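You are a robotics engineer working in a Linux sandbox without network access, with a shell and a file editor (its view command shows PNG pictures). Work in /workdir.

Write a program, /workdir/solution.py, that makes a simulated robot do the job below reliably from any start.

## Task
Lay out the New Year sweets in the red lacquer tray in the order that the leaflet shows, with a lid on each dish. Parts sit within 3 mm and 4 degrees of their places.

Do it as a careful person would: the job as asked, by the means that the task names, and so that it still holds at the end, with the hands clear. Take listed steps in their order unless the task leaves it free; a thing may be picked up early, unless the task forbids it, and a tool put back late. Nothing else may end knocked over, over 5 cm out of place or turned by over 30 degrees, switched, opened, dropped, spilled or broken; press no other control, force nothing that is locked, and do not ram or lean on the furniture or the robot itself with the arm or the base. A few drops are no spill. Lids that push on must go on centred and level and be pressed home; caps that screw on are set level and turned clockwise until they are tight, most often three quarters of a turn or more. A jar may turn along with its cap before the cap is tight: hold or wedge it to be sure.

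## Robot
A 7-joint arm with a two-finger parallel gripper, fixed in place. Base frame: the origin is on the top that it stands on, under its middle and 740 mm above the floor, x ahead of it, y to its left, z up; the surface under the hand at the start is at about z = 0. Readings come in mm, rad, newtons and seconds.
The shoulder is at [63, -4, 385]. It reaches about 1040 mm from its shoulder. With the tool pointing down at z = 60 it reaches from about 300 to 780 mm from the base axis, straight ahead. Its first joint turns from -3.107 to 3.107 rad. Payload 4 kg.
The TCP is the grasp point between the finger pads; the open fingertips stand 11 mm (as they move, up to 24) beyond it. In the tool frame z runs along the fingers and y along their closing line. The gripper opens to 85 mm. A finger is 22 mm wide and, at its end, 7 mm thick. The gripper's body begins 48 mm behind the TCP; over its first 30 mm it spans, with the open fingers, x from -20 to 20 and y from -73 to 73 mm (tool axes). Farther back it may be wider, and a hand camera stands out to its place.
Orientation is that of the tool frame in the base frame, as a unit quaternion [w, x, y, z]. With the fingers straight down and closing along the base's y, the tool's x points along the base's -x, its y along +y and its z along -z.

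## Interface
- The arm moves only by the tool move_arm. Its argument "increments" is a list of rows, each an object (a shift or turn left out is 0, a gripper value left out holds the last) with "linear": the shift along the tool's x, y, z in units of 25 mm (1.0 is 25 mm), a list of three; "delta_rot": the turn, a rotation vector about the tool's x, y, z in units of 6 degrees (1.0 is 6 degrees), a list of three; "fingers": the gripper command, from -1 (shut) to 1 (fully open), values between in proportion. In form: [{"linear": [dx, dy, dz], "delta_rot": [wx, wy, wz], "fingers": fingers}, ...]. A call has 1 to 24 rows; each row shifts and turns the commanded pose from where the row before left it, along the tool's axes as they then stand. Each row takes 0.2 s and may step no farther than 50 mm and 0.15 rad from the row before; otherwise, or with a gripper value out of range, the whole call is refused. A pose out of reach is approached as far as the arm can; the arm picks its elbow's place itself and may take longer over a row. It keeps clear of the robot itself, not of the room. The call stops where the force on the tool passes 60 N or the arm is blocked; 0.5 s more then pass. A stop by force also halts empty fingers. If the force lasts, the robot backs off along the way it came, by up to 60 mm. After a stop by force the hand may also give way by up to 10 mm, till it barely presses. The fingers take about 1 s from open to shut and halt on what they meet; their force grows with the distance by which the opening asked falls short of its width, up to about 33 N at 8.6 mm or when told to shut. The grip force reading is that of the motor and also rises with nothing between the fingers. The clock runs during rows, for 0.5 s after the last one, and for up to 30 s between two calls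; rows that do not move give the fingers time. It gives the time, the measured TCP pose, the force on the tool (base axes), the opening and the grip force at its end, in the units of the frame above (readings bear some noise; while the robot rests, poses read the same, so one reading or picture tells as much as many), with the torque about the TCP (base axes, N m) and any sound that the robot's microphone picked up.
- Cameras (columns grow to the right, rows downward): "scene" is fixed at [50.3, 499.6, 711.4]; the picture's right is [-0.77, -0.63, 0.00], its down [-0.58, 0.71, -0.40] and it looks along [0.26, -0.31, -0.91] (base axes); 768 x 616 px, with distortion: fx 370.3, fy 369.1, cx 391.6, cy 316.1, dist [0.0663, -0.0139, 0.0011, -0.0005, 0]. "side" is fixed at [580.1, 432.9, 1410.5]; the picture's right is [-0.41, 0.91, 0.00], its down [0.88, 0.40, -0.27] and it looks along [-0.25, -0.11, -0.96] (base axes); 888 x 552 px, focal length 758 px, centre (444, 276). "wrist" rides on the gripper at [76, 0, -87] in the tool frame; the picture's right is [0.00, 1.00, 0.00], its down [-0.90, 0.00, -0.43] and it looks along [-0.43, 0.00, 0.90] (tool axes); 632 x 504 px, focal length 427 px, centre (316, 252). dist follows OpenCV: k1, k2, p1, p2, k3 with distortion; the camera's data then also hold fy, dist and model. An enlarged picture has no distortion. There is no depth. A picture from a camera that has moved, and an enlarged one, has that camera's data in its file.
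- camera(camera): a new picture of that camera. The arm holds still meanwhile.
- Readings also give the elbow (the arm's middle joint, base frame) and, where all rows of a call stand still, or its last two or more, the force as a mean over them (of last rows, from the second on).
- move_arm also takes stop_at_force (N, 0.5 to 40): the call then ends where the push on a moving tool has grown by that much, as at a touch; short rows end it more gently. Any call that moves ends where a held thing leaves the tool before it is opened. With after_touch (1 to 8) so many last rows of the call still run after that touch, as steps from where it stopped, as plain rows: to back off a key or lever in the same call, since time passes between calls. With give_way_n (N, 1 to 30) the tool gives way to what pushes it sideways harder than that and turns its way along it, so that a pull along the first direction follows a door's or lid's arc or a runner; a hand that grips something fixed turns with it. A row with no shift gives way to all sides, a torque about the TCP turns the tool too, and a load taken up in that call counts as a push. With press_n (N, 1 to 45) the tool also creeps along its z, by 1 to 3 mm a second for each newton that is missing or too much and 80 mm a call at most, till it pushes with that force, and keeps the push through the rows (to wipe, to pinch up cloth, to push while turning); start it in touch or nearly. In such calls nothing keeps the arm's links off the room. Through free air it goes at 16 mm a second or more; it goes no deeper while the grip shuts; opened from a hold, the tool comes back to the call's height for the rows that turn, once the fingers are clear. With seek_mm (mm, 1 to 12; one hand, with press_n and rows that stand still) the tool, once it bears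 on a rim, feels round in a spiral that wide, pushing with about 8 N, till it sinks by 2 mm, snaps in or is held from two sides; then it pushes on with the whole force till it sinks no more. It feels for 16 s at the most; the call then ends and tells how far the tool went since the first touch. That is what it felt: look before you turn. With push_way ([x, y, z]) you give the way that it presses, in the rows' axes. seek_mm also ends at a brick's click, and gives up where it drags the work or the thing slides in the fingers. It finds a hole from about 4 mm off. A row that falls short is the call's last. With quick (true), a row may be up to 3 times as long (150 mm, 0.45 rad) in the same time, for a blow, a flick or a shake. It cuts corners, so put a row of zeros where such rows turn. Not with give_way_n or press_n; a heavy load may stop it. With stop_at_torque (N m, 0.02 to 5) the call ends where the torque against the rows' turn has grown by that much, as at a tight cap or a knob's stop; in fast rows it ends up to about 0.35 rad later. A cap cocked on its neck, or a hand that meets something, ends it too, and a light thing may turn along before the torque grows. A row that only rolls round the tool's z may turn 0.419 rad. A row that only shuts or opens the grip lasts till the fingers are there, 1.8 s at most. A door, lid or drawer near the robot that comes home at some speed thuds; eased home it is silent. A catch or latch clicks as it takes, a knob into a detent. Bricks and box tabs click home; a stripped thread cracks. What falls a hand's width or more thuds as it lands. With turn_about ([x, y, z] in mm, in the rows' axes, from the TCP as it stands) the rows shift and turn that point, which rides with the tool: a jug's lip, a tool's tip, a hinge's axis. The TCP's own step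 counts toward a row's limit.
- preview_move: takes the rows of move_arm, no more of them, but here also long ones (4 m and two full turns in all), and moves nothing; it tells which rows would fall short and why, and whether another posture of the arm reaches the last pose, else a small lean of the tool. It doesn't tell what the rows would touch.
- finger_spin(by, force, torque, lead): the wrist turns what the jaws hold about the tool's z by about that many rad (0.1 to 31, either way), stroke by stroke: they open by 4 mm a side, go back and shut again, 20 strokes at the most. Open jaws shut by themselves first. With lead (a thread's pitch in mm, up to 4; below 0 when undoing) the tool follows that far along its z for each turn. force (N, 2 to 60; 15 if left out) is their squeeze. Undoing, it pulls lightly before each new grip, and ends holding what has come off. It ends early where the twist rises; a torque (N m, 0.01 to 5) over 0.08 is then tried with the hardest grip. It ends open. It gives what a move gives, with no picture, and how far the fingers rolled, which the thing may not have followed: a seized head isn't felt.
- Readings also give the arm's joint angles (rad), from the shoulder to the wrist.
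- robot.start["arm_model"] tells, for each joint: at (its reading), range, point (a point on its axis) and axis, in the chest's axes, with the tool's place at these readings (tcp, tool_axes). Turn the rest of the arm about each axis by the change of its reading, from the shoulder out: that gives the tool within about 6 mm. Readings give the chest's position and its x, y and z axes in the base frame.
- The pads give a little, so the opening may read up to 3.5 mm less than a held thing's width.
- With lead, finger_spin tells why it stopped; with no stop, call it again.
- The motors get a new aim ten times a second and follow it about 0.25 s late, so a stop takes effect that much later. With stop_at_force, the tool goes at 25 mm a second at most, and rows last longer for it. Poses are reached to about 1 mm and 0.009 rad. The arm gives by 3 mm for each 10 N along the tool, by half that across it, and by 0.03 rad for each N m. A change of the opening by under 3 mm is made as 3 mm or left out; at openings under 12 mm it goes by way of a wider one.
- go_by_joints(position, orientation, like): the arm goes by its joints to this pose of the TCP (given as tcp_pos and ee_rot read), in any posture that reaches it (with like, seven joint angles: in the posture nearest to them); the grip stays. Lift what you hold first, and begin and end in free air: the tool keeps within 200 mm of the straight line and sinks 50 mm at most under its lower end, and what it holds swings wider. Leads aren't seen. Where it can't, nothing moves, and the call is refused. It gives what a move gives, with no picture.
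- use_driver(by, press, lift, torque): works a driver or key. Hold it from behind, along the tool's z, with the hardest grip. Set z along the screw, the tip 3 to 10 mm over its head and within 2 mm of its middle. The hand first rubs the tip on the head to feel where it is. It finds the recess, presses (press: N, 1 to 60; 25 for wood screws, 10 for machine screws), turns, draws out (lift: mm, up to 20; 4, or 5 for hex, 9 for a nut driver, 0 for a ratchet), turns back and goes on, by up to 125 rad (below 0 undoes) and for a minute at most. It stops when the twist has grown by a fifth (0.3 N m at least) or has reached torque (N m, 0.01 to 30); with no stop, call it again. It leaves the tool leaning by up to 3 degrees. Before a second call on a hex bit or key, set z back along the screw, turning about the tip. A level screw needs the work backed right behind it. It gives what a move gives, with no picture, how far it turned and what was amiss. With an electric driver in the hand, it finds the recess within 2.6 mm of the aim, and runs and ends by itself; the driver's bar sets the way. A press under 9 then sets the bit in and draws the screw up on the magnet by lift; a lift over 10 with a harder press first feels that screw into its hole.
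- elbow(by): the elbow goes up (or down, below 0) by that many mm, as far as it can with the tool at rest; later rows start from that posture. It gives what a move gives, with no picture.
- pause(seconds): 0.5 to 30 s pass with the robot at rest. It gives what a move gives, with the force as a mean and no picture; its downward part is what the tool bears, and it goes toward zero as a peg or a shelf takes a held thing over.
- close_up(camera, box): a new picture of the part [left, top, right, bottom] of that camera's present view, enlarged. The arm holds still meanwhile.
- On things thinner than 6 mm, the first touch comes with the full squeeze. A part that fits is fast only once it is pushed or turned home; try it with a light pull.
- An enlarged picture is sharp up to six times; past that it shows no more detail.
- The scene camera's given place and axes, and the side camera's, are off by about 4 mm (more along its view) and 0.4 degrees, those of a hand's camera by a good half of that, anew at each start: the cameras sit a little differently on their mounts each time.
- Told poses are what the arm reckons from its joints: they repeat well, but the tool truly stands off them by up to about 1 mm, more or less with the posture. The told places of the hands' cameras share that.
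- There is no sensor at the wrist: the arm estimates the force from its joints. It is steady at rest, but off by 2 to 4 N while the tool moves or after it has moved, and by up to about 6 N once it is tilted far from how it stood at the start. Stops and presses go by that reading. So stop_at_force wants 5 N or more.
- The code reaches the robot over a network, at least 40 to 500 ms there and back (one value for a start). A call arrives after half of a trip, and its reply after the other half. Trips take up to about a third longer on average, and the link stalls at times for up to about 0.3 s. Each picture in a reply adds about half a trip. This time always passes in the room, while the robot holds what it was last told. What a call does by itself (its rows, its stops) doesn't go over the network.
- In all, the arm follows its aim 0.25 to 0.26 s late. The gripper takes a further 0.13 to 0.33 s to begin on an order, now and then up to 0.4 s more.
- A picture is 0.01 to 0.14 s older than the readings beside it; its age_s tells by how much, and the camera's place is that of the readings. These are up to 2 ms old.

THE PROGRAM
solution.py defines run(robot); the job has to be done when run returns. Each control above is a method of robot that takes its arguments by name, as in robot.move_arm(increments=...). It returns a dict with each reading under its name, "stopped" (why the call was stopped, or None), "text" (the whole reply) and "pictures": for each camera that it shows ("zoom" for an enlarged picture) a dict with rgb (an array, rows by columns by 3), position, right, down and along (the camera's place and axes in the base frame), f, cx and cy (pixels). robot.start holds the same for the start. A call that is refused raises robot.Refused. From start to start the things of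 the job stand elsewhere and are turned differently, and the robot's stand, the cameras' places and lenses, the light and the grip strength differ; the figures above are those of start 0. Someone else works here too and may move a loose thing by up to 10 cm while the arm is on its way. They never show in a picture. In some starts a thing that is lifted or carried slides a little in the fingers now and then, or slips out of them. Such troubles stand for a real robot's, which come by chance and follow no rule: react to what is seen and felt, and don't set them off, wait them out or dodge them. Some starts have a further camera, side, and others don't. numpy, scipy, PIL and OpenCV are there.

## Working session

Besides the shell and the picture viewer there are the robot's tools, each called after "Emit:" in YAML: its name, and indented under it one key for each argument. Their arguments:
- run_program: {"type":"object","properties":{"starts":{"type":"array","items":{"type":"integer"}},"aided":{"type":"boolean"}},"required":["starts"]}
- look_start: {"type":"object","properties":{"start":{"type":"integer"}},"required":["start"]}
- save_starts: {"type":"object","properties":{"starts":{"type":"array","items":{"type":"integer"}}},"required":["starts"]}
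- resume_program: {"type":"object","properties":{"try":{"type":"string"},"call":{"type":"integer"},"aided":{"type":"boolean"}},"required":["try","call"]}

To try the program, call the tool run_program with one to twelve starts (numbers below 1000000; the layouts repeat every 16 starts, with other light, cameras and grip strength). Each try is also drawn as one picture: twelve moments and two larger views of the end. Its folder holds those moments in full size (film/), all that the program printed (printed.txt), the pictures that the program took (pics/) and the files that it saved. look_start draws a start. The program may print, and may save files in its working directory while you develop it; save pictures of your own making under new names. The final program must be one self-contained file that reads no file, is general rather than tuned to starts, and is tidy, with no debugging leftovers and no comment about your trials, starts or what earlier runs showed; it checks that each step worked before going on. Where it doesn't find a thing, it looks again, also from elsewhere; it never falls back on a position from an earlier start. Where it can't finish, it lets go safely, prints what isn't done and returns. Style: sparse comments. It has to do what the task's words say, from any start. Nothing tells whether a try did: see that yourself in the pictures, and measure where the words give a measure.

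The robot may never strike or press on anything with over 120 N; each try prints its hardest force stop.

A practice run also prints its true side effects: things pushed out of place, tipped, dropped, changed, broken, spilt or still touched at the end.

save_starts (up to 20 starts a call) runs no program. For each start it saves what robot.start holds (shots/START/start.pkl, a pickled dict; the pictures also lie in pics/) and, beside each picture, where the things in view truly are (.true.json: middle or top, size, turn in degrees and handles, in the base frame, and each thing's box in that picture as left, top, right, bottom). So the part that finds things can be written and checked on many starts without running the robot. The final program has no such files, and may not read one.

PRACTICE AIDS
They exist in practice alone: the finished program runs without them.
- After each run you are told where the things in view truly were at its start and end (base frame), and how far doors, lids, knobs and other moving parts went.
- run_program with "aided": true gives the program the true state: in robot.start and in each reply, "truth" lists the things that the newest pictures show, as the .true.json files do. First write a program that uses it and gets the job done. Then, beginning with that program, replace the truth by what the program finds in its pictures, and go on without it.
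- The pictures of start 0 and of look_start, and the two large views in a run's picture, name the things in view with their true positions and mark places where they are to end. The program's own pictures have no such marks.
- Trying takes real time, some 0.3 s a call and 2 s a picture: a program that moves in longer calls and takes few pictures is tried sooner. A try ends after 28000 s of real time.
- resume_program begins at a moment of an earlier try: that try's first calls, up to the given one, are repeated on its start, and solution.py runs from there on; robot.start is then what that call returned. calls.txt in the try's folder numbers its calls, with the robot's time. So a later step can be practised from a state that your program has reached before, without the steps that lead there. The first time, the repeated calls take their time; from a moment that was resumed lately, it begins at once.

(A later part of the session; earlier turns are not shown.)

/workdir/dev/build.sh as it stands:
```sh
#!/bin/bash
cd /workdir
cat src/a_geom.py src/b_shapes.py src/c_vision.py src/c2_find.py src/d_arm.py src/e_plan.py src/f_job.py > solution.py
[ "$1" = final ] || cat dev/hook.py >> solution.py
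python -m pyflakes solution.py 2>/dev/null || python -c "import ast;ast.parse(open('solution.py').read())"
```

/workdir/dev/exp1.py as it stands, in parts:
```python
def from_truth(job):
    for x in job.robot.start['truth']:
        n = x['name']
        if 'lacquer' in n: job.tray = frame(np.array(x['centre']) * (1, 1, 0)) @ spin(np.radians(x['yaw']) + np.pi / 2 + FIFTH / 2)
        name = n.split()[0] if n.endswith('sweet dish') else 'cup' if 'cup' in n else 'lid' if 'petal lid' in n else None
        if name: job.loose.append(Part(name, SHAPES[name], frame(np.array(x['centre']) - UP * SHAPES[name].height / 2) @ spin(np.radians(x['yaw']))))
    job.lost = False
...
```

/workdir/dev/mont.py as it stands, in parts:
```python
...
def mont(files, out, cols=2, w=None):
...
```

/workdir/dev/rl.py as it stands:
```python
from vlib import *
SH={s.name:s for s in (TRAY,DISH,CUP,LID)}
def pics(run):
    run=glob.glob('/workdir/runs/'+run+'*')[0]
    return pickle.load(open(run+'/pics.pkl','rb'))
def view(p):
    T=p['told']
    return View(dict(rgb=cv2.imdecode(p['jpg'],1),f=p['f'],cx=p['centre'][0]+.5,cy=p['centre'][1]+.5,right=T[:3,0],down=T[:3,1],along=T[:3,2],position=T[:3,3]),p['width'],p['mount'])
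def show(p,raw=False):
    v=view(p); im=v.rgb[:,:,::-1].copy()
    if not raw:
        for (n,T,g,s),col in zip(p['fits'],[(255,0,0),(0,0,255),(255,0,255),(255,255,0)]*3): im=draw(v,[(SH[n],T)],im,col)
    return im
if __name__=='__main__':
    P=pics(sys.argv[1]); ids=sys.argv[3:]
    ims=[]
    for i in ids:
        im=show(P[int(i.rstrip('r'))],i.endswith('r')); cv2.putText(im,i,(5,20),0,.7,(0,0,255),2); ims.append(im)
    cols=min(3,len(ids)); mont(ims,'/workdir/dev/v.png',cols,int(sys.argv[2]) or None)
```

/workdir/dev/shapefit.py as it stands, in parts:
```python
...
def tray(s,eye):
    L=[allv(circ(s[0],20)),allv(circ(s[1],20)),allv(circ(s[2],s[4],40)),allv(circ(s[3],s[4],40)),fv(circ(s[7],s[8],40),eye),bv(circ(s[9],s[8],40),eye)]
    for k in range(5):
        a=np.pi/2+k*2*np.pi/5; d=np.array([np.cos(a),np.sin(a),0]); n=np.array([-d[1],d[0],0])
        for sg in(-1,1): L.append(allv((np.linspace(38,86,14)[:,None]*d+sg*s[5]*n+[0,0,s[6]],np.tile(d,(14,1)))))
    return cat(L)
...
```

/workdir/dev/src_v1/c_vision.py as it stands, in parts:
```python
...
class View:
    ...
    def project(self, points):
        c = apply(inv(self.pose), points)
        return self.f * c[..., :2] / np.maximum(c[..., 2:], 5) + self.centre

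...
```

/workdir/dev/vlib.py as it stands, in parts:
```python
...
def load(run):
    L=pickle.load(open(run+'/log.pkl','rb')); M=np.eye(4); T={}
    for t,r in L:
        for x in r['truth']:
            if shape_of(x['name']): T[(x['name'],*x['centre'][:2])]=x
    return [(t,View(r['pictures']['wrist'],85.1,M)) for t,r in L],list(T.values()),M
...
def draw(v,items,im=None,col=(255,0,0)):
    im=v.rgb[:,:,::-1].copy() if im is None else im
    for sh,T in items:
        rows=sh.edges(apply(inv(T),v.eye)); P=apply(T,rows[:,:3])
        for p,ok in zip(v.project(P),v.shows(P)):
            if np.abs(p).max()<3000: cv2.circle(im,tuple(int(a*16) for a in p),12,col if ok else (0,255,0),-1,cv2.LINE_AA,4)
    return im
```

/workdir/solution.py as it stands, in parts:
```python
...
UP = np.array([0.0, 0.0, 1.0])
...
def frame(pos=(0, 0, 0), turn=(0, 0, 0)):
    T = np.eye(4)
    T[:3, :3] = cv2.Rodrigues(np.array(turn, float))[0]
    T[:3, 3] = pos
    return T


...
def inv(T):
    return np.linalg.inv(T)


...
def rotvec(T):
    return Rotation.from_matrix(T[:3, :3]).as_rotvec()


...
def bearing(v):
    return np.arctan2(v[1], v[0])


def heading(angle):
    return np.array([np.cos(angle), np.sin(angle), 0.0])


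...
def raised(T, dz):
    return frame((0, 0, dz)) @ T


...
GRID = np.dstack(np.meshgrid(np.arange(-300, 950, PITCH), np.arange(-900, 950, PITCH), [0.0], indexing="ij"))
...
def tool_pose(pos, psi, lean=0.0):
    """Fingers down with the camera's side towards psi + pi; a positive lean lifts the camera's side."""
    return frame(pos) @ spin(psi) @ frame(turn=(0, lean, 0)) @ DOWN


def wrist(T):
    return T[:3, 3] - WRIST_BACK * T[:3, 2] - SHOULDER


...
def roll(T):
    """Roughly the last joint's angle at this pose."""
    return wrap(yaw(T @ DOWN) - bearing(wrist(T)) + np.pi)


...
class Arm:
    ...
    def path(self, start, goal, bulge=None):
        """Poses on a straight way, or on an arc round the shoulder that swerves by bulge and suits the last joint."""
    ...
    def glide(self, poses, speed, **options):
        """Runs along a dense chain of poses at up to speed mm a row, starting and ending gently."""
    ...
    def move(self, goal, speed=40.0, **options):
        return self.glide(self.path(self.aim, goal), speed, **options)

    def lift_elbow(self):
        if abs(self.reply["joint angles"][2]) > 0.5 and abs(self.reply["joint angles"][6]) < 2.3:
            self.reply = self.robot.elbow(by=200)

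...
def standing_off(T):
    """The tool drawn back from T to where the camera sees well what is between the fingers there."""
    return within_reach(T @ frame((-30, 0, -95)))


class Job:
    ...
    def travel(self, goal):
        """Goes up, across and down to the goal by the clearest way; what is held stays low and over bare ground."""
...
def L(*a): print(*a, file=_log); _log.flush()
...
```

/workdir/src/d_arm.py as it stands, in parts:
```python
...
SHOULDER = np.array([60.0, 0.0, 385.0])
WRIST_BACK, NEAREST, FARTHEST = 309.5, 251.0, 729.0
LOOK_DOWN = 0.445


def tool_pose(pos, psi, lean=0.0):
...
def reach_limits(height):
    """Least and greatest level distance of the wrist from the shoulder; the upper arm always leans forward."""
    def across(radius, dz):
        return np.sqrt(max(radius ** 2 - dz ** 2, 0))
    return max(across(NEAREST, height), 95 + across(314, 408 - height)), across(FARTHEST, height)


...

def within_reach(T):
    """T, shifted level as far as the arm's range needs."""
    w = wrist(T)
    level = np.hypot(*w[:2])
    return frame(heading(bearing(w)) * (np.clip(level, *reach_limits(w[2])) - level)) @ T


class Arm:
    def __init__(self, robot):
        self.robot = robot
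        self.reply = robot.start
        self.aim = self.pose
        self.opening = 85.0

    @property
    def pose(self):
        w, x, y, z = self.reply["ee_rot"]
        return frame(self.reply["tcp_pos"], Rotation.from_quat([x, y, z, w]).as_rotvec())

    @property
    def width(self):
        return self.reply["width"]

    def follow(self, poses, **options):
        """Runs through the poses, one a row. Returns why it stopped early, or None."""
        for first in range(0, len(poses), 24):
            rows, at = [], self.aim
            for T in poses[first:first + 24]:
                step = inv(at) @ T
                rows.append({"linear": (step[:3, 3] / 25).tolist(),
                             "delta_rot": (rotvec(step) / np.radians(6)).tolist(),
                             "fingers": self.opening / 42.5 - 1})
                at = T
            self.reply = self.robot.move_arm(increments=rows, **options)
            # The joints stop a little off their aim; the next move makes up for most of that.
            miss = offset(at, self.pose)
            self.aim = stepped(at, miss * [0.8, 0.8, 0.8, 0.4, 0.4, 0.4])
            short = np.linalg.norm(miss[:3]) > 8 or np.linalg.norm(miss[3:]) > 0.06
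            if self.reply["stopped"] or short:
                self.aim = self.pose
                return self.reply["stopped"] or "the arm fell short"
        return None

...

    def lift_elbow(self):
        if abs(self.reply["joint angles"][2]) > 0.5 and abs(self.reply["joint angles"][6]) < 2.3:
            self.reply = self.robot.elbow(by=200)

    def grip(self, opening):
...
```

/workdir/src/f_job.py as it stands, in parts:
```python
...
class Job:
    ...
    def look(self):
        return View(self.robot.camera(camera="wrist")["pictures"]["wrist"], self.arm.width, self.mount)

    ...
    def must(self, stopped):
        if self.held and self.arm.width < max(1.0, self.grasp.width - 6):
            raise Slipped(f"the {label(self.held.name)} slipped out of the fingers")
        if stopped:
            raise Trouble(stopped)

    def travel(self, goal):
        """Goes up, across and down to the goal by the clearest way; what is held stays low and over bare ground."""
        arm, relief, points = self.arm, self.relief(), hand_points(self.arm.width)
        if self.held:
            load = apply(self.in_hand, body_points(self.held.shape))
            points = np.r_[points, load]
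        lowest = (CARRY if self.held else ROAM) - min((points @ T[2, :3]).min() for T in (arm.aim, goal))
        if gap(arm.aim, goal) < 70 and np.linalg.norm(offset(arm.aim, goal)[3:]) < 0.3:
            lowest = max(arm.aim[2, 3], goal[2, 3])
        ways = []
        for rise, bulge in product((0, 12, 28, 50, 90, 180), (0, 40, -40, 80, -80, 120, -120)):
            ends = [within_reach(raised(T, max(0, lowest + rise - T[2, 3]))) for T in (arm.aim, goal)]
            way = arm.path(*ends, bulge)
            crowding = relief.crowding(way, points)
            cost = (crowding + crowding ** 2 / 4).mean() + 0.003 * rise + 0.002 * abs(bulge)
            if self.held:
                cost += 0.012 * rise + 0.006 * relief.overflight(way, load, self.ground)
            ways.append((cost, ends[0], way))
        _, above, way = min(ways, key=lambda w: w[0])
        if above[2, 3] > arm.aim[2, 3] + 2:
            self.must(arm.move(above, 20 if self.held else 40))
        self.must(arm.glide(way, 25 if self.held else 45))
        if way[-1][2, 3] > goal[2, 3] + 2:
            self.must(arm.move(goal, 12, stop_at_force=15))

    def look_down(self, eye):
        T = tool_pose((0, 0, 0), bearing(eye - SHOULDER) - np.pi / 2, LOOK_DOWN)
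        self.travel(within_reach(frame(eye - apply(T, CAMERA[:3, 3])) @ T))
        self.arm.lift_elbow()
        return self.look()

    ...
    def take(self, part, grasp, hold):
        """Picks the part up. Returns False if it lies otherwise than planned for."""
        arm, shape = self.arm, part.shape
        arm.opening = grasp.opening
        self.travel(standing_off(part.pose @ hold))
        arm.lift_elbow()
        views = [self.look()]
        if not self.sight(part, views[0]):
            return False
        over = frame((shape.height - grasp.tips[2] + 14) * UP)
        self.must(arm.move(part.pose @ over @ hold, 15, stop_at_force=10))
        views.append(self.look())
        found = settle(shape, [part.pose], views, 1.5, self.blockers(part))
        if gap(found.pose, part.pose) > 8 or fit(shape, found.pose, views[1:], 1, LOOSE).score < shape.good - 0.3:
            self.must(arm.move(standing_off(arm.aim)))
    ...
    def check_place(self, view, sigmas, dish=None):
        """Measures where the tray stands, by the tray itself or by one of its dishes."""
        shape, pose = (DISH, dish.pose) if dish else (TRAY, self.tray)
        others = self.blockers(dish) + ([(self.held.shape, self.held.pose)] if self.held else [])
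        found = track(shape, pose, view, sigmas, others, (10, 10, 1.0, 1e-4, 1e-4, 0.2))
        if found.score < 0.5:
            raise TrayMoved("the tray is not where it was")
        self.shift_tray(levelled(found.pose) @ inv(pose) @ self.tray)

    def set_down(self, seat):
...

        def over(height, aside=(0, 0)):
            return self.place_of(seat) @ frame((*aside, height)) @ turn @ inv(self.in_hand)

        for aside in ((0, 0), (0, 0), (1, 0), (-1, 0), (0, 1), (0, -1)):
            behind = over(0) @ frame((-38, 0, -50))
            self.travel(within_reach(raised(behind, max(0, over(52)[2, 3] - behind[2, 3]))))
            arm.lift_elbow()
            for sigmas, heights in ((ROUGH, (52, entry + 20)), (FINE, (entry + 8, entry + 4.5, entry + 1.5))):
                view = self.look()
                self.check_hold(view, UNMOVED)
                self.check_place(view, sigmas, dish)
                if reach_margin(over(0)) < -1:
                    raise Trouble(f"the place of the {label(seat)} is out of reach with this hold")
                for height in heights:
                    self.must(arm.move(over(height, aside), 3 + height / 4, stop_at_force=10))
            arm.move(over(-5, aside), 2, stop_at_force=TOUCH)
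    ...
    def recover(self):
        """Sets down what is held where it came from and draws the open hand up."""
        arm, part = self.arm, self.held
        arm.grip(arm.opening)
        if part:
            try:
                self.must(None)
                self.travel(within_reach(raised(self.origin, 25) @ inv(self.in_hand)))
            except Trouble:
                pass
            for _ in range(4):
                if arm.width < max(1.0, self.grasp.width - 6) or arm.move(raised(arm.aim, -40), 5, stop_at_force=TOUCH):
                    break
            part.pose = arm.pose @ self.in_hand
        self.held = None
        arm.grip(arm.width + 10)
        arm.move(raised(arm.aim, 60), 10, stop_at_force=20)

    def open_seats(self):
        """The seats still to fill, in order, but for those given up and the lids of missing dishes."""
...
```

```bash
cd /workdir && for r in 009_start31 009_start33 009_start34 009_start35; do grep -n "fit pic[0-9]* lid.*score 0.\(5\|6[0-2]\)" runs/$r/log.txt | sed "s/^/$r /" | cut -c1-200; done; python - <<'E'
import pickle,numpy as np
m=pickle.load(open('/workdir/shots/0/start.pkl','rb'))['arm_model']
for k in m: print(k,np.round(m[k],2).tolist())
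E
```

```text
009_start31 603:  fit pic226 lid [274.18 268.44  39.57  52.22   0.  ] score 0.53 share 1.00 d [-0.6  0.1 -0. ] [-0. -0.  0.] err [-0.82  0.44  1.07  0.22  0.  ]
009_start31 604:  fit pic227 lid [274.36 268.1   39.54  52.03   0.  ] score 0.62 share 0.72 d [-0.4 -0.3 -0.1] [ 0.   0.  -0.1] err [-0.64  0.1   1.04  0.03  0.  ]
009_start33 351:  fit pic109 lid [ 407.1  -101.19   42.62   14.64    1.13] score 0.61 share 1.00 d [ 3.5 -0.2  3.4] [ 0.7 -0.9 -1. ] err [ 2.92 -1.32  4.12 -0.36  1.13]
009_start33 352:  fit pic110 lid [ 403.14 -100.78   39.1    15.46    0.  ] score 0.58 share 0.96 d [-0.5  0.2 -0.1] [ 0.   0.  -0.2] err [-0.86 -0.78  0.6   0.46  0.  ]
009_start34 609:  fit pic315 lid [381.16 306.35  38.92  40.48   0.  ] score 0.54 share 0.97 d [0.5 0.5 0. ] [-0.   0.   0.2] err [ 0.16 -0.65  0.42 -0.52  0.  ]
009_start34 610:  fit pic316 lid [380.87 305.87  38.91  40.32   0.  ] score 0.57 share 0.70 d [0.2 0.  0. ] [-0.   0.   0.1] err [-0.13 -1.13  0.41 -0.68  0.  ]
009_start35 369:  fit pic103 lid [455.78 -57.53  38.94 -23.99   0.  ] score 0.51 share 0.72 d [-0.2 -0.6 -0. ] [ 0.  -0.  -0.2] err [-0.22  0.47  0.44  0.01  0.  ]
009_start35 371:  fit pic103 lid [446.1   14.93  38.11  48.15   1.21] score 0.59 share 1.00 d [ 5.6  0.4 -0.8] [ 0.1 -1.2  0.2] err [ 5.86  1.91 -0.39  0.15  1.21]
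009_start35 372:  fit pic104 lid [440.79  13.84  38.92  48.19   0.  ] score 0.61 share 0.99 d [ 0.3 -0.7 -0. ] [-0.   0.   0.3] err [0.79 0.84 0.42 0.19 0.  ]
at [0.67, 0.32, -0.16, 1.76, 0.06, 1.07, 2.29]
range [[-3.05, 3.05], [-2.2, 2.2], [-3.05, 3.05], [0.03, 2.53], [-3.05, 3.05], [-2.04, 2.04], [-3.05, 3.05]]
point [[60.0, 0.0, -128.3], [63.3, -4.2, 0.0], [118.6, 31.5, 200.0], [165.2, 76.5, 400.2], [281.2, 218.3, 300.7], [342.4, 288.3, 250.0], [342.3, 288.5, 82.5]]
axis [[0.0, 0.0, 1.0], [-0.62, 0.78, 0.0], [-0.24, -0.19, -0.95], [-0.73, 0.68, 0.05], [-0.58, -0.66, 0.48], [-0.75, 0.66, 0.0], [-0.0, -0.0, 1.0]]Traceback (most recent call last):
  File "<stdin>", line 3, in <module>
    return _wrapfunc(a, 'round', decimals=decimals, out=out)
    return _wrapit(obj, method, *args, **kwds)
    result = getattr(arr, method)(*args, **kwds)
numpy._core._exceptions._UFuncOutputCastingError: Cannot cast ufunc 'multiply' output from dtype('float64') to dtype('bool') with casting rule 'same_kind'
```

```bash
cd /workdir/dev && python - <<'E'
from rl import *
ims=[]
for run,i in (('009_start35',103),('009_start33',109),('009_start31',226)):
    p=pics(run)[i]; v=view(p); c=v.project(p['tray'][None,:3,3]+[0,0,40])[0].astype(int)
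    for raw in (True,False):
        im=v.rgb[:,:,::-1].copy()
        if not raw: im=draw(v,[(SH[n],T) for n,T,g,s in p['fits'] if n=='lid'],im)
        im=cv2.copyMakeBorder(im,200,200,200,200,0)[c[1]+30:c[1]+370,c[0]+30:c[0]+370]
        ims.append(cv2.resize(im,None,fx=1.8,fy=1.8,interpolation=cv2.INTER_CUBIC))
mont(ims[::2]+ims[1::2],'/workdir/dev/v.png',3,None)
E
```

```text
(no output)
```

View /workdir/dev/v.png

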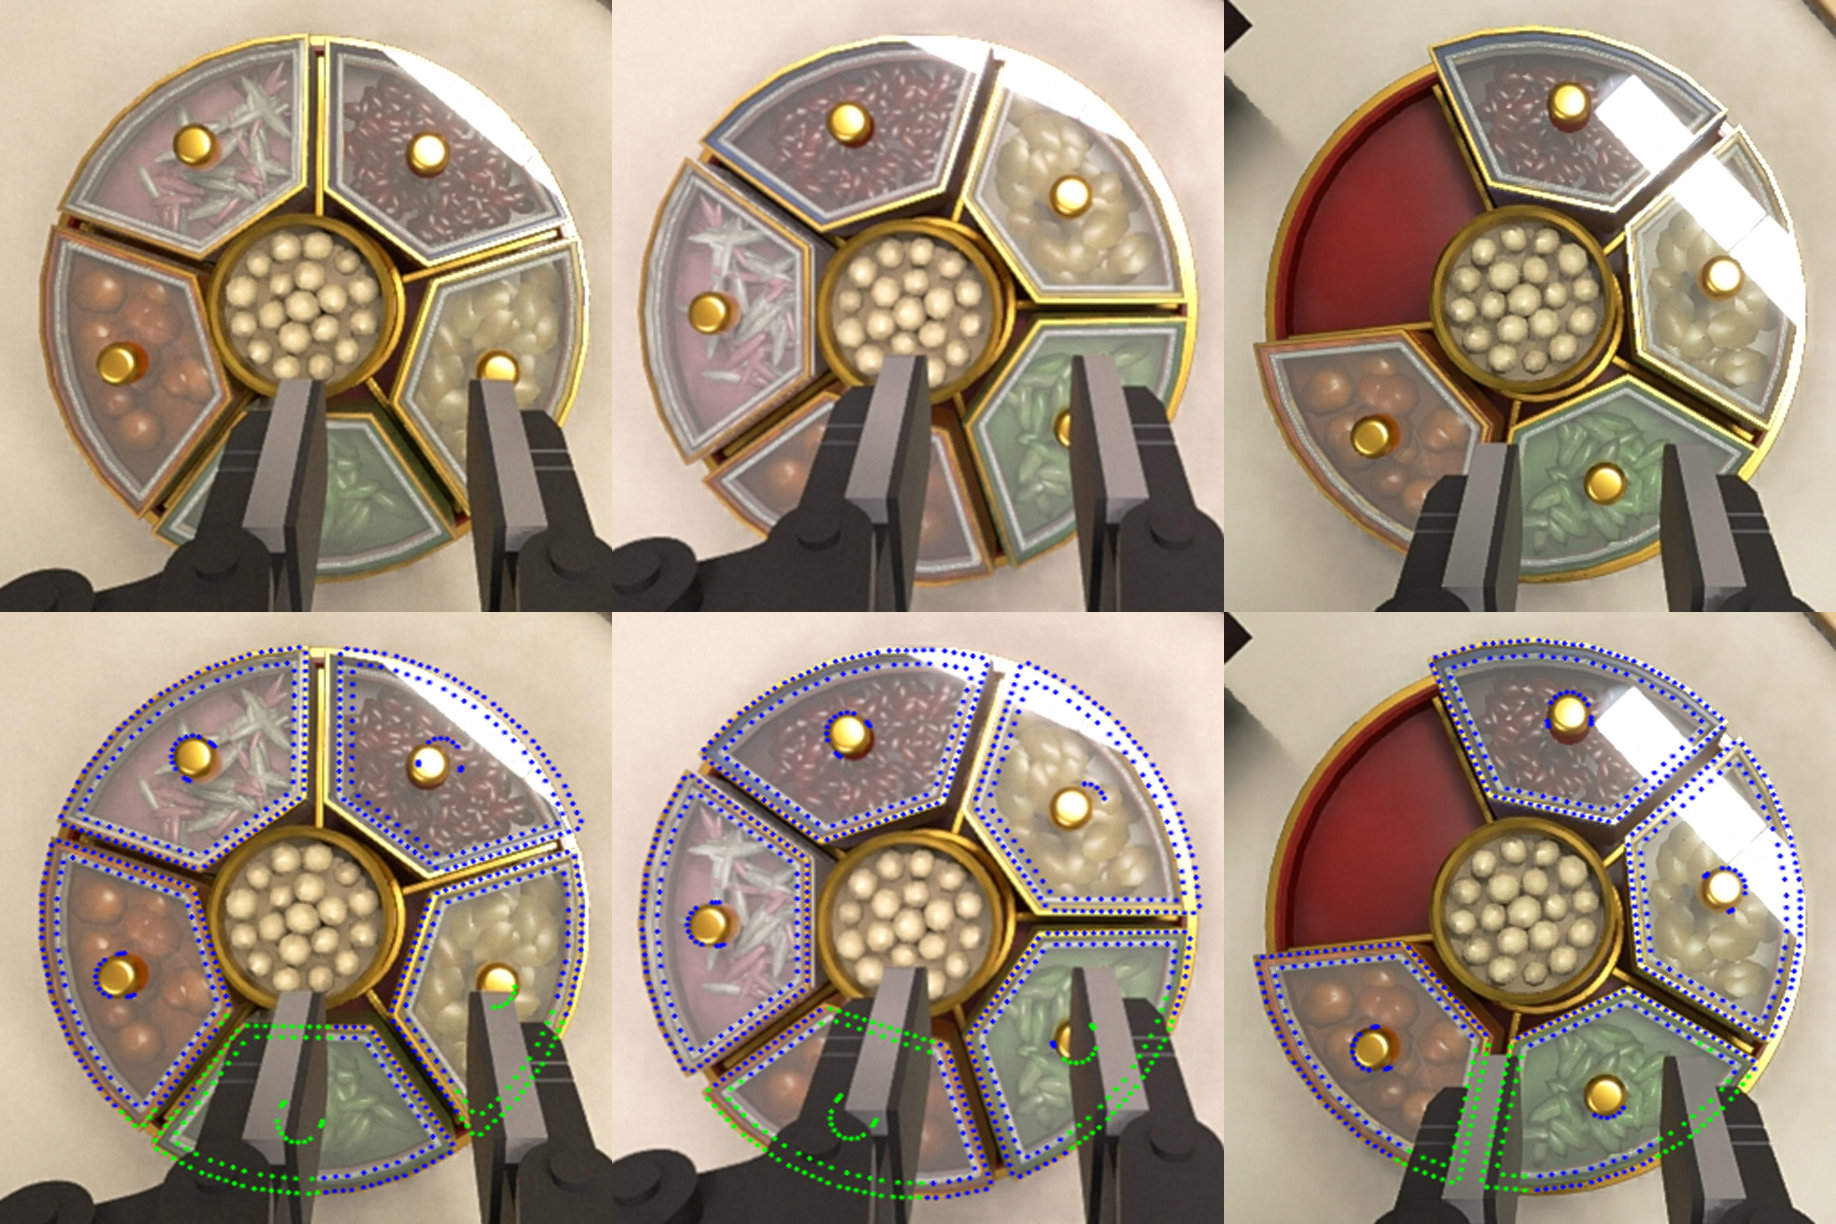

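```bash
cd /workdir/dev && sed -n '1,9p' exp1.py > fromtruth.py && cat > exp2.py <<'E'
def Q(tag, arm): L(tag, np.array(arm.reply['joint angles']), 'elbow', np.array(arm.reply['elbow']), 'roll', round(roll(arm.pose), 2))
def preview(arm, poses):
    rows, at = [], arm.aim
    for T in poses:
        step = inv(at) @ T; at = T
        rows.append({"linear": (step[:3, 3] / 25).tolist(), "delta_rot": (rotvec(step) / np.radians(6)).tolist()})
    r = arm.robot.preview_move(increments=rows)
    L('PREVIEW', {k: str(v)[:500] for k, v in r.items() if k != 'pictures'})
def exp(job):
    arm = job.arm; from_truth(job); job.ground = np.ones(GRID.shape[:2])
    arm.opening = 14
    for rep in range(2):
        T = tool_pose((310, -92, 58), 0); T = tool_pose((310, -92, 58), bearing(wrist(T)) - np.pi + 0.1)
        job.travel(standing_off(T)); arm.lift_elbow(); Q('off', arm)
        arm.move(raised(T, 15), 15, stop_at_force=10); Q('a', arm)
        arm.move(T, 4, stop_at_force=10); Q('b', arm)
        arm.move(raised(T, 20), 10); Q('c', arm)
        arm.move(raised(T, 35), 20); Q('d', arm)
        G = tool_pose((236, 280, 125), 0); G = tool_pose((236, 280, 125), bearing(wrist(G)) - np.pi + 2.4)
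        way = arm.path(arm.aim, G, -80)
        preview(arm, way[1::2])
        arm.glide(way, 25); Q('e', arm)
        arm.reply = job.robot.elbow(by=200); Q('elbow', arm); L(arm.reply['text'][:200])
        way = arm.path(arm.aim, G, 0); preview(arm, way[1::2])
        arm.glide(way, 25); Q('f', arm)
        arm.move(raised(arm.aim, 200)); Q('g', arm)
        try:
            arm.reply = job.robot.go_by_joints(position=arm.reply['tcp_pos'], orientation=arm.reply['ee_rot'], like=[bearing(wrist(arm.pose)), 0.3, 0, 1.7, 0, 1.0, roll(arm.pose)])
            Q('joints', arm); L(arm.reply['text'][:200]); arm.aim = arm.pose
        except job.robot.Refused as e: L('refused', e)
Job.run = exp
E
./build.sh; cat fromtruth.py exp2.py >> ../solution.py
```

```text
(no output)
```

Emit:
run_program:
  starts: [47]
  aided: true

```text
start 47: the program crashed; ended at 0 s after 0 calls; force stops 0; side effects: none; picture: runs/012_start47/film.png
truly, at the start (base frame, mm): red lacquer tray middle [238.0, 218.0, 10.0], turned -2.0 degrees; white sweet dish middle [171.0, 603.0, 25.0], turned -128.0 degrees; clear petal lid middle [383.0, 24.0, 20.0], turned 60.0 degrees; orange sweet dish middle [341.0, 612.0, 25.0], turned -123.0 degrees; clear petal lid middle [310.0, -93.0, 20.0], turned -96.0 degrees; green sweet dish middle [236.0, 474.0, 25.0], turned 176.0 degrees; clear petal lid middle [285.0, -184.0, 20.0], turned 90.0 degrees; yellow sweet dish middle [379.0, 404.0, 25.0], turned -3.0 degrees; clear petal lid middle [194.0, -4.0, 20.0], turned -91.0 degrees; blue sweet dish middle [348.0, 505.0, 25.0], turned -91.0 degrees; clear petal lid middle [192.0, -92.0, 20.0], turned -91.0 degrees; gold lotus seed cup middle [143.0, 424.0, 37.0], turned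 -170.0 degrees; sweet tray leaflet middle [525.0, 370.0, 133.0], turned -90.0 degrees; dish lid board middle [259.0, -93.0, 4.0], turned -91.0 degrees
truly, at the end (base frame, mm): red lacquer tray middle [238.0, 218.0, 10.0], turned -2.0 degrees; white sweet dish middle [171.0, 603.0, 25.0], turned -128.0 degrees; clear petal lid middle [383.0, 24.0, 20.0], turned 60.0 degrees; orange sweet dish middle [341.0, 612.0, 25.0], turned -123.0 degrees; clear petal lid middle [310.0, -93.0, 20.0], turned -96.0 degrees; green sweet dish middle [236.0, 474.0, 25.0], turned 176.0 degrees; clear petal lid middle [285.0, -184.0, 20.0], turned 90.0 degrees; yellow sweet dish middle [379.0, 404.0, 25.0], turned -3.0 degrees; clear petal lid middle [194.0, -4.0, 20.0], turned -91.0 degrees; blue sweet dish middle [348.0, 505.0, 25.0], turned -91.0 degrees; clear petal lid middle [192.0, -92.0, 20.0], turned -91.0 degrees; gold lotus seed cup middle [143.0, 424.0, 37.0], turned -170.0 degrees; sweet tray leaflet middle [525.0, 370.0, 133.0], turned -90.0 degrees; dish lid board middle [259.0, -93.0, 4.0], turned -91.0 degrees
Traceback (most recent call last):
  File "solution.py", line 1375
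    def Q(tag, arm): L(tag, np.array(arm.reply['joint angles']), 'elbow', np.array(arm.reply['elbow']), 'roll', round(roll(arm.pose), 2))
    ^^^
IndentationError: expected an indented block after function definition on line 1374
```

```bash
cd /workdir && grep -v "^    mv.*\] $" runs/012_start47/log.txt | cut -c1-700 | head -40
```

```text
grep: runs/012_start47/log.txt: No such file or directory
```

```bash
cd /workdir/dev && sed -n '1,8p' exp1.py > fromtruth.py && ./build.sh; cat fromtruth.py exp2.py >> ../solution.py; python -c "import ast;ast.parse(open('../solution.py').read())" && echo ok
```

```text
ok
```

Emit:
run_program:
  starts: [47]
  aided: true

```text
start 47: the program ran to its end; ended at 61 s after 29 calls; force stops 0; side effects: none; picture: runs/013_start47/film.png
truly, at the start (base frame, mm): red lacquer tray middle [238.0, 218.0, 10.0], turned -2.0 degrees; white sweet dish middle [171.0, 603.0, 25.0], turned -128.0 degrees; clear petal lid middle [383.0, 24.0, 20.0], turned 60.0 degrees; orange sweet dish middle [341.0, 612.0, 25.0], turned -123.0 degrees; clear petal lid middle [310.0, -93.0, 20.0], turned -96.0 degrees; green sweet dish middle [236.0, 474.0, 25.0], turned 176.0 degrees; clear petal lid middle [285.0, -184.0, 20.0], turned 90.0 degrees; yellow sweet dish middle [379.0, 404.0, 25.0], turned -3.0 degrees; clear petal lid middle [194.0, -4.0, 20.0], turned -91.0 degrees; blue sweet dish middle [348.0, 505.0, 25.0], turned -91.0 degrees; clear petal lid middle [192.0, -92.0, 20.0], turned -91.0 degrees; gold lotus seed cup middle [143.0, 424.0, 37.0], turned -170.0 degrees; sweet tray leaflet middle [525.0, 370.0, 133.0], turned -90.0 degrees; dish lid board middle [259.0, -93.0, 4.0], turned -91.0 degrees
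truly, at the end (base frame, mm): red lacquer tray middle [238.0, 218.0, 10.0], turned -2.0 degrees; white sweet dish middle [171.0, 603.0, 25.0], turned -128.0 degrees; clear petal lid middle [383.0, 24.0, 20.0], turned 60.0 degrees; orange sweet dish middle [341.0, 612.0, 25.0], turned -123.0 degrees; clear petal lid middle [310.0, -93.0, 20.0], turned -96.0 degrees; green sweet dish middle [236.0, 474.0, 25.0], turned 176.0 degrees; clear petal lid middle [285.0, -184.0, 20.0], turned 90.0 degrees; yellow sweet dish middle [379.0, 404.0, 25.0], turned -3.0 degrees; clear petal lid middle [194.0, -4.0, 20.0], turned -91.0 degrees; blue sweet dish middle [348.0, 505.0, 25.0], turned -91.0 degrees; clear petal lid middle [192.0, -92.0, 20.0], turned -91.0 degrees; gold lotus seed cup middle [143.0, 424.0, 37.0], turned -170.0 degrees; sweet tray leaflet middle [525.0, 370.0, 133.0], turned -90.0 degrees; sweet dish board middle [281.0, 507.0, 4.0], turned -91.0 degrees
```

```bash
cd /workdir && grep -v "^    mv.*\] $" runs/013_start47/log.txt | cut -c1-600 | head -24
```

```text
off [-0.3   0.41  0.1   2.51 -0.19  0.23  0.32] elbow [222.1 -54.9 769. ] roll 0.12
a [-0.37  0.74 -0.02  2.46 -0.22 -0.05  0.32] elbow [ 322.1 -107.2  695.9] roll 0.1
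b [-0.39  0.79 -0.03  2.45 -0.21 -0.11  0.32] elbow [ 336.1 -118.1  680.1] roll 0.11
c [-0.37  0.72 -0.01  2.46 -0.22 -0.04  0.32] elbow [ 316. -105.  702.] roll 0.1
d [-0.35  0.66  0.01  2.45 -0.22  0.03  0.32] elbow [301.2 -95.2 717. ] roll 0.1
PREVIEW {'stopped': 'None', 'text': 'every row is in reach', 'every row is in reach': '', 'truth': "[{'name': 'red lacquer tray', 'centre': [238.0, 218.0, 10.0], 'size': [198.0, 198.0, 20.0], 'yaw': -2.0, 'tilt': 0, 'foot_top_z': [0.0, 20.0]}, {'name': 'white sweet dish', 'centre': [171.0, 603.0, 25.0], 'size': [57.0, 103.0, 34.0], 'yaw': -128.0, 'tilt': 0, 'foot_top_z': [8.0, 42.0]}, {'name': 'clear petal lid', 'centre': [383.0, 24.0, 20.0], 'size': [57.0, 103.0, 23.0], 'yaw': 60.0, 'tilt': 0, 'foot_top_z': [8.0, 31.0]}, {'name': 'orange sweet dish', 'centre': [341.0, 612.0, 25.0], 'size': [5
e [ 0.58  0.69 -0.59  2.22  0.88  0.48  1.53] elbow [287.1 138.9 711. ] roll 2.4
elbow [ 0.78  0.62 -0.3   2.23  0.5   0.36  1.9 ] elbow [237.  168.1 728. ] roll 2.4
t: 24.7
tcp_pos: [236.3, 280.3, 125.0]
ee_rot: [-0.001, -0.134, 0.991, -0.001]
contact_force: [0.0, 0.1, -0.5]
ft_torque: [-0.07, -0.13, -0.12]
width: 14.4
finger_force: 0.0
joint angles: [0.782, 0.62
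PREVIEW {'stopped': 'None', 'text': 'every row is in reach', 'every row is in reach': '', 'truth': "[{'name': 'red lacquer tray', 'centre': [238.0, 218.0, 10.0], 'size': [198.0, 198.0, 20.0], 'yaw': -2.0, 'tilt': 0, 'foot_top_z': [0.0, 20.0]}, {'name': 'white sweet dish', 'centre': [171.0, 603.0, 25.0], 'size': [57.0, 103.0, 34.0], 'yaw': -128.0, 'tilt': 0, 'foot_top_z': [8.0, 42.0]}, {'name': 'clear petal lid', 'centre': [383.0, 24.0, 20.0], 'size': [57.0, 103.0, 23.0], 'yaw': 60.0, 'tilt': 0, 'foot_top_z': [8.0, 31.0]}, {'name': 'orange sweet dish', 'centre': [341.0, 612.0, 25.0], 'size': [5
f [ 0.78  0.62 -0.3   2.23  0.51  0.36  1.9 ] elbow [237.  168.1 728. ] roll 2.4
g [ 0.53  0.28 -0.6   1.86  0.18  1.05  2.21] elbow [161.9  52.  790. ] roll 2.4
joints [ 0.91  0.23 -0.12  1.87  0.03  1.04  2.37] elbow [123.   73.1 794.1] roll 2.4
t: 30.3
tcp_pos: [254.2, 310.3, 325.6]
ee_rot: [0.0, -0.133, 0.991, 0.0]
contact_force: [0.3, 0.0, -1.2]
```

```bash
cd /workdir && python - <<'E'
p='/workdir/src/d_arm.py'; s=open(p).read()
s=s.replace('''    def lift_elbow(self):
        if abs(self.reply["joint angles"][2]) > 0.5 and abs(self.reply["joint angles"][6]) < 2.3:
            self.reply = self.robot.elbow(by=200)
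''','''    @property
    def twist(self):
        """How far the arm's joints are turned out of its upright plane."""
        return max(abs(self.reply["joint angles"][k]) for k in (2, 4))

    def lift_elbow(self):
        if self.twist > (0.4 if abs(self.reply["joint angles"][6]) < 2.5 else 1.3):
            self.reply = self.robot.elbow(by=300)

    def untangle(self):
        """Brings a twisted arm back to its usual posture, high up and well away from the robot."""
        self.lift_elbow()
        if self.twist > 1.3:
            self.move(within_reach(raised(self.aim, max(0, 380 - self.aim[2, 3]))))
            way = np.clip(bearing(self.pose[:3, 3] - SHOULDER), -1.2, 0.8)
            T = tool_pose(SHOULDER + 430 * heading(way), way + np.pi)
            x, y, z, w = Rotation.from_matrix(T[:3, :3]).as_quat()
            self.reply = self.robot.go_by_joints(position=T[:3, 3].tolist(), orientation=[w, x, y, z],
                                                 like=[way, 0.3, 0, 1.6, 0, 1.2, 0])
            self.aim = self.pose
''')
s=s.replace('''def within_reach(T):''','''def wrist_bend(T):
    """The angle between the tool and the forearm; where it vanishes, the wrist's joints drift."""
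    w = wrist(T)
    span = np.linalg.norm(w)
    slope = np.arcsin(w[2] / span) - np.arccos(np.clip((FOREARM ** 2 + span ** 2 - UPPER_ARM ** 2) / (2 * FOREARM * span), -1, 1))
    return np.arccos(np.clip((np.cos(slope) * heading(bearing(w)) + np.sin(slope) * UP) @ T[:3, 2], -1, 1))


def within_reach(T):''')
s=s.replace("WRIST_BACK, NEAREST, FARTHEST = 309.5, 251.0, 729.0","UPPER_ARM, FOREARM, WRIST_BACK = 420.0, 314.0, 309.5\nNEAREST, FARTHEST = 251.0, 729.0")
s=s.replace("95 + across(314, 408 - height)","95 + across(FOREARM, 408 - height)")
s=s.replace('''"the arm fell short"''','FELL_SHORT').replace("LOOK_DOWN = 0.445\n",'LOOK_DOWN = 0.445\nFELL_SHORT = "the arm fell short"\n')
open(p,'w').write(s)
p='/workdir/src/f_job.py'; s=open(p).read()
s=s.replace('''    def travel(self, goal):
        """Goes up, across and down to the goal by the clearest way; what is held stays low and over bare ground."""
''','''    def route(self, goal):
        """The clearest way to above the goal, and where it begins; what is held stays low and over bare ground."""
''')
s=s.replace('''        _, above, way = min(ways, key=lambda w: w[0])
        if above[2, 3] > arm.aim[2, 3] + 2:
            self.must(arm.move(above, 20 if self.held else 40))
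        self.must(arm.glide(way, 25 if self.held else 45))
        if way[-1]''','''        return min(ways, key=lambda w: w[0])[1:]

    def travel(self, goal):
        """Goes up, across and down to the goal."""
        arm = self.arm
        for _ in range(3):
            above, way = self.route(goal)
            if above[2, 3] > arm.aim[2, 3] + 2:
                self.must(arm.move(above, 20 if self.held else 40))
            stopped = arm.glide(way, 25 if self.held else 45)
            arm.lift_elbow()
            if stopped != FELL_SHORT:
                break
        self.must(stopped)
        if way[-1]''')
s=s.replace("        self.arm.lift_elbow()\n        return self.look()","        return self.look()")
s=s.replace("        arm.lift_elbow()\n        views = [self.look()]","        views = [self.look()]")
s=s.replace("            arm.lift_elbow()\n            for sigmas","            for sigmas")
s=s.replace("        if found.score < 0.5:\n            raise TrayMoved","        if found.score < shape.good - 0.35:\n            raise TrayMoved")
s=s.replace("        arm.move(raised(arm.aim, 60), 10, stop_at_force=20)\n","        arm.move(raised(arm.aim, 60), 10, stop_at_force=20)\n        arm.untangle()\n")
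open(p,'w').write(s)
E
cd dev; cat > exp2.py <<'E'
def Q(tag, arm): L(tag, np.array(arm.reply['joint angles'])[[2,4,5,6]], 'roll', round(roll(arm.pose), 2), 'bend', round(wrist_bend(arm.pose), 2))
def exp(job):
    arm = job.arm; from_truth(job); job.ground = np.ones(GRID.shape[:2])
    arm.opening = 14; rng = np.random.default_rng(1)
    def rand(pos):
        return within_reach(tool_pose(pos, bearing(pos - SHOULDER) - np.pi + rng.uniform(-2.6, 2.6), rng.choice([0, 0, 0.1, -0.1, 0.25, -0.25])))
    for rep in range(30):
        try:
            T = rand(SHOULDER * (1, 1, 0) + rng.uniform(240, 330) * heading(rng.uniform(-0.7, 0.2)) + 66 * UP)
            job.travel(standing_off(T))
            job.must(arm.move(raised(T, 15), 15)); job.must(arm.move(T, 4)); Q('PICK%d' % rep, arm)
            job.must(arm.move(raised(T, 30), 10))
            G = rand(job.tray[:3, 3] + 63 * heading(rng.uniform(-1.2, 1.8)) + 75 * UP)
            job.travel(within_reach(G @ frame((-38, 0, -50))))
            job.must(arm.move(G, 8)); Q('   PUT', arm)
            job.must(arm.move(standing_off(G)))
        except Trouble:
            Q('STUCK', arm); job.recover(); Q('RECOVERED', arm)
Job.run = exp
E
./build.sh; cat fromtruth.py exp2.py >> ../solution.py; python -c "import ast;ast.parse(open('../solution.py').read())" && echo ok
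```

```text
ok
```

Emit:
run_program:
  starts: [47]
  aided: true

```text
start 47: the program ran to its end; ended at 670 s after 300 calls; force stops 0; side effects: none; picture: runs/014_start47/film.png
truly, at the start (base frame, mm): red lacquer tray middle [238.0, 218.0, 10.0], turned -2.0 degrees; white sweet dish middle [171.0, 603.0, 25.0], turned -128.0 degrees; clear petal lid middle [383.0, 24.0, 20.0], turned 60.0 degrees; orange sweet dish middle [341.0, 612.0, 25.0], turned -123.0 degrees; clear petal lid middle [310.0, -93.0, 20.0], turned -96.0 degrees; green sweet dish middle [236.0, 474.0, 25.0], turned 176.0 degrees; clear petal lid middle [285.0, -184.0, 20.0], turned 90.0 degrees; yellow sweet dish middle [379.0, 404.0, 25.0], turned -3.0 degrees; clear petal lid middle [194.0, -4.0, 20.0], turned -91.0 degrees; blue sweet dish middle [348.0, 505.0, 25.0], turned -91.0 degrees; clear petal lid middle [192.0, -92.0, 20.0], turned -91.0 degrees; gold lotus seed cup middle [143.0, 424.0, 37.0], turned -170.0 degrees; sweet tray leaflet middle [525.0, 370.0, 133.0], turned -90.0 degrees; dish lid board middle [259.0, -93.0, 4.0], turned -91.0 degrees
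truly, at the end (base frame, mm): red lacquer tray middle [238.0, 218.0, 10.0], turned -2.0 degrees; white sweet dish middle [171.0, 603.0, 25.0], turned -128.0 degrees; clear petal lid middle [383.0, 24.0, 20.0], turned 60.0 degrees; orange sweet dish middle [341.0, 612.0, 25.0], turned -123.0 degrees; clear petal lid middle [310.0, -93.0, 20.0], turned -96.0 degrees; green sweet dish middle [236.0, 474.0, 25.0], turned 176.0 degrees; clear petal lid middle [285.0, -184.0, 20.0], turned 90.0 degrees; yellow sweet dish middle [379.0, 404.0, 25.0], turned -3.0 degrees; clear petal lid middle [194.0, -4.0, 20.0], turned -91.0 degrees; blue sweet dish middle [348.0, 505.0, 25.0], turned -91.0 degrees; clear petal lid middle [192.0, -92.0, 20.0], turned -91.0 degrees; gold lotus seed cup middle [143.0, 424.0, 37.0], turned -170.0 degrees; sweet dish board middle [281.0, 507.0, 4.0], turned -91.0 degrees; sweet tray leaflet middle [525.0, 370.0, 133.0], turned -90.0 degrees; dish lid board middle [259.0, -93.0, 4.0], turned -91.0 degrees
```

```bash
cd /workdir && grep -v "^    mv.*\] $" runs/014_start47/log.txt | sed 's/miss.*q \[/q [/' | awk '/^PICK/{printf "\n%s", $0; next} {printf " | %s", $0}' | cut -c1-520; grep -c elbow runs/014_start47/calls.txt
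```

```text
PICK0 [ 0.29  0.04  0.18 -2.12] roll -2.08 bend 0.28 |    PUT [-0.19  0.12  0.51 -0.44] roll -0.32 bend 0.51
PICK1 [-0.02  0.14  0.08  0.13] roll 0.26 bend 0.08 |    PUT [-0.08  0.29  0.2  -0.09] roll 0.2 bend 0.19
PICK2 [-0.05 -0.43 -0.08 -0.59] roll -1.03 bend 0.07 |    PUT [ 0.04 -0.14 -0.18 -0.41] roll -0.56 bend 0.19
PICK3 [ 0.06  0.39 -0.1   0.92] roll 1.3 bend 0.09 |    PUT [-0.16  0.62  0.19  1.9 ] roll 2.5 bend 0.16
PICK4 [ 0.22 -0.23  0.55  0.41] roll 0.17 bend 0.53 |    PUT [-0.04  0.72  0.04  1.73] roll 2.45 bend 0.03
PICK5 [-0.21 -0.45 -0.19  1.18] roll 0.72 bend 0.18 |    PUT [-0.3   0.09  0.45  2.24] roll 2.33 bend 0.49
PICK6 [-0.18 -0.56 -0.28  0.33] roll -0.24 bend 0.24 |    PUT [-0.01  0.03  0.19  1.8 ] roll 1.83 bend 0.2
PICK7 [ 0.14 -0.25 -0.02  1.92] roll 1.66 bend 0.1 |    PUT [ 0.22 -0.26  0.22  1.48] roll 1.23 bend 0.24
PICK8 [-0.73 -0.95 -0.43  2.25] roll 1.24 bend 0.34 |    PUT [-0.23 -0.69  0.13  2.52] roll 1.82 bend 0.26
PICK9 [-0.21 -0.57  0.11  2.68] roll 2.1 bend 0.24 |    PUT [ 0.24 -0.35  0.62  0.22] roll -0.12 bend 0.59
PICK10 [-0.08 -0.6  -0.1   1.36] roll 0.75 bend 0.08 |    PUT [-0.15 -1.59 -0.35  0.27] roll -1.35 bend 0.24
PICK11 [-1.11 -1.53 -1.27  2.81] roll 1.29 bend 0.24 |    PUT [-0.43 -2.56 -0.55  2.49] roll -0.07 bend 0.47
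PICK12 [-0.56 -2.27 -0.72  2.7 ] roll 0.38 bend 0.5 |     mv n22 t273 [393.8  90.3 120.9] q [-1.9 -1.6  3.1] the arm fell short |     mv n11 t275 [392.9  91.4 121. ] q [-1.9 -1.6  3.1] the arm fell short |     mv n11 t277 [391.8  91.6 122.2] q [-1.9 -1.6  3.1] the arm fell short | TROUBLE the arm fell short | STUCK [-1.87 -1.59 -2.04  3.06] roll 1.31 bend 0.39 |     mv n7 t286 [399.4  96.4 230.9] q [-2.  -1.9  3.1] the arm fell short | RECOVERED [-0.02  0.01  1.27  0.  ] roll 0.0 bend 1.27
PICK13 [-0.01  0.14  0.08  0.7 ] roll 0.84 bend 0.08 |    PUT [ 0.15 -0.51  0.21 -0.99] roll -1.5 bend 0.19
PICK14 [-0.14  0.01  0.11  1.79] roll 1.79 bend 0.15 |    PUT [ 0.21 -0.83  0.19 -0.12] roll -0.95 bend 0.13
PICK15 [ 0.14 -0.62  0.25  0.13] roll -0.49 bend 0.21 |    PUT [ 0.04 -0.31  0.07 -0.1 ] roll -0.41 bend 0.07
PICK16 [-0.13 -0.6  -0.17 -0.01] roll -0.61 bend 0.14 |    PUT [-0.08 -0.53 -0.32  0.09] roll -0.45 bend 0.29
PICK17 [-0.03  0.23  0.09  1.4 ] roll 1.62 bend 0.09 |    PUT [ 0.27 -0.42  0.2  -1.25] roll -1.68 bend 0.21
PICK18 [ 0.1  -0.54  0.14 -0.72] roll -1.26 bend 0.13 |    PUT [-0.1   0.75  0.1   0.61] roll 1.36 bend 0.08
PICK19 [ 0.03 -0.41  0.04 -0.23] roll -0.65 bend 0.04 |    PUT [ 0.04 -0.07 -0.01 -0.18] roll -0.25 bend 0.02
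PICK20 [0.07 0.35 0.11 0.74] roll 1.08 bend 0.13 |    PUT [ 0.11 -0.45  0.01 -0.29] roll -0.75 bend 0.07
PICK21 [-0.25 -0.93 -0.22 -0.18] roll -1.12 bend 0.13 |    PUT [ 0.02 -0.13  0.1   0.54] roll 0.4 bend 0.1
PICK22 [-0.31 -0.14  0.15  1.9 ] roll 1.74 bend 0.29 |    PUT [-0.18 -0.1   0.46  2.42] roll 2.33 bend 0.49
PICK23 [ 0.05 -0.85  0.04 -1.34] roll -2.19 bend 0.03 |    PUT [ 0.15 -0.09  0.12 -1.9 ] roll -2.0 bend 0.15
PICK24 [-0.19 -0.19  0.26 -0.67] roll -0.86 bend 0.32 |    PUT [ 0.35 -0.07  0.33 -1.94] roll -2.03 bend 0.4
PICK25 [-0.01 -0.35  0.23 -0.64] roll -0.99 bend 0.23 |    PUT [-0.08  0.92  0.34  0.08] roll 0.98 bend 0.3
PICK26 [-0.11 -0.62 -0.14 -0.77] roll -1.39 bend 0.11 |    PUT [-0.41  2.03  0.54  0.28] roll 2.29 bend 0.3
PICK27 [ 0.02 -0.04  0.21  0.16] roll 0.11 bend 0.21 |    PUT [-0.15  0.65  0.17  1.66] roll 2.29 bend 0.14
PICK28 [-0.42 -0.42 -0.16  2.09] roll 1.64 bend 0.29 |    PUT [-0.15 -1.78 -0.17  1.13] roll -0.67 bend 0.08
PICK29 [ 0.05 -2.53  0.06  0.03] roll -2.51 bend 0.05 |    PUT [ 0.02 -2.19 -0.1   0.99] roll -1.2 bend 0.11
44
```

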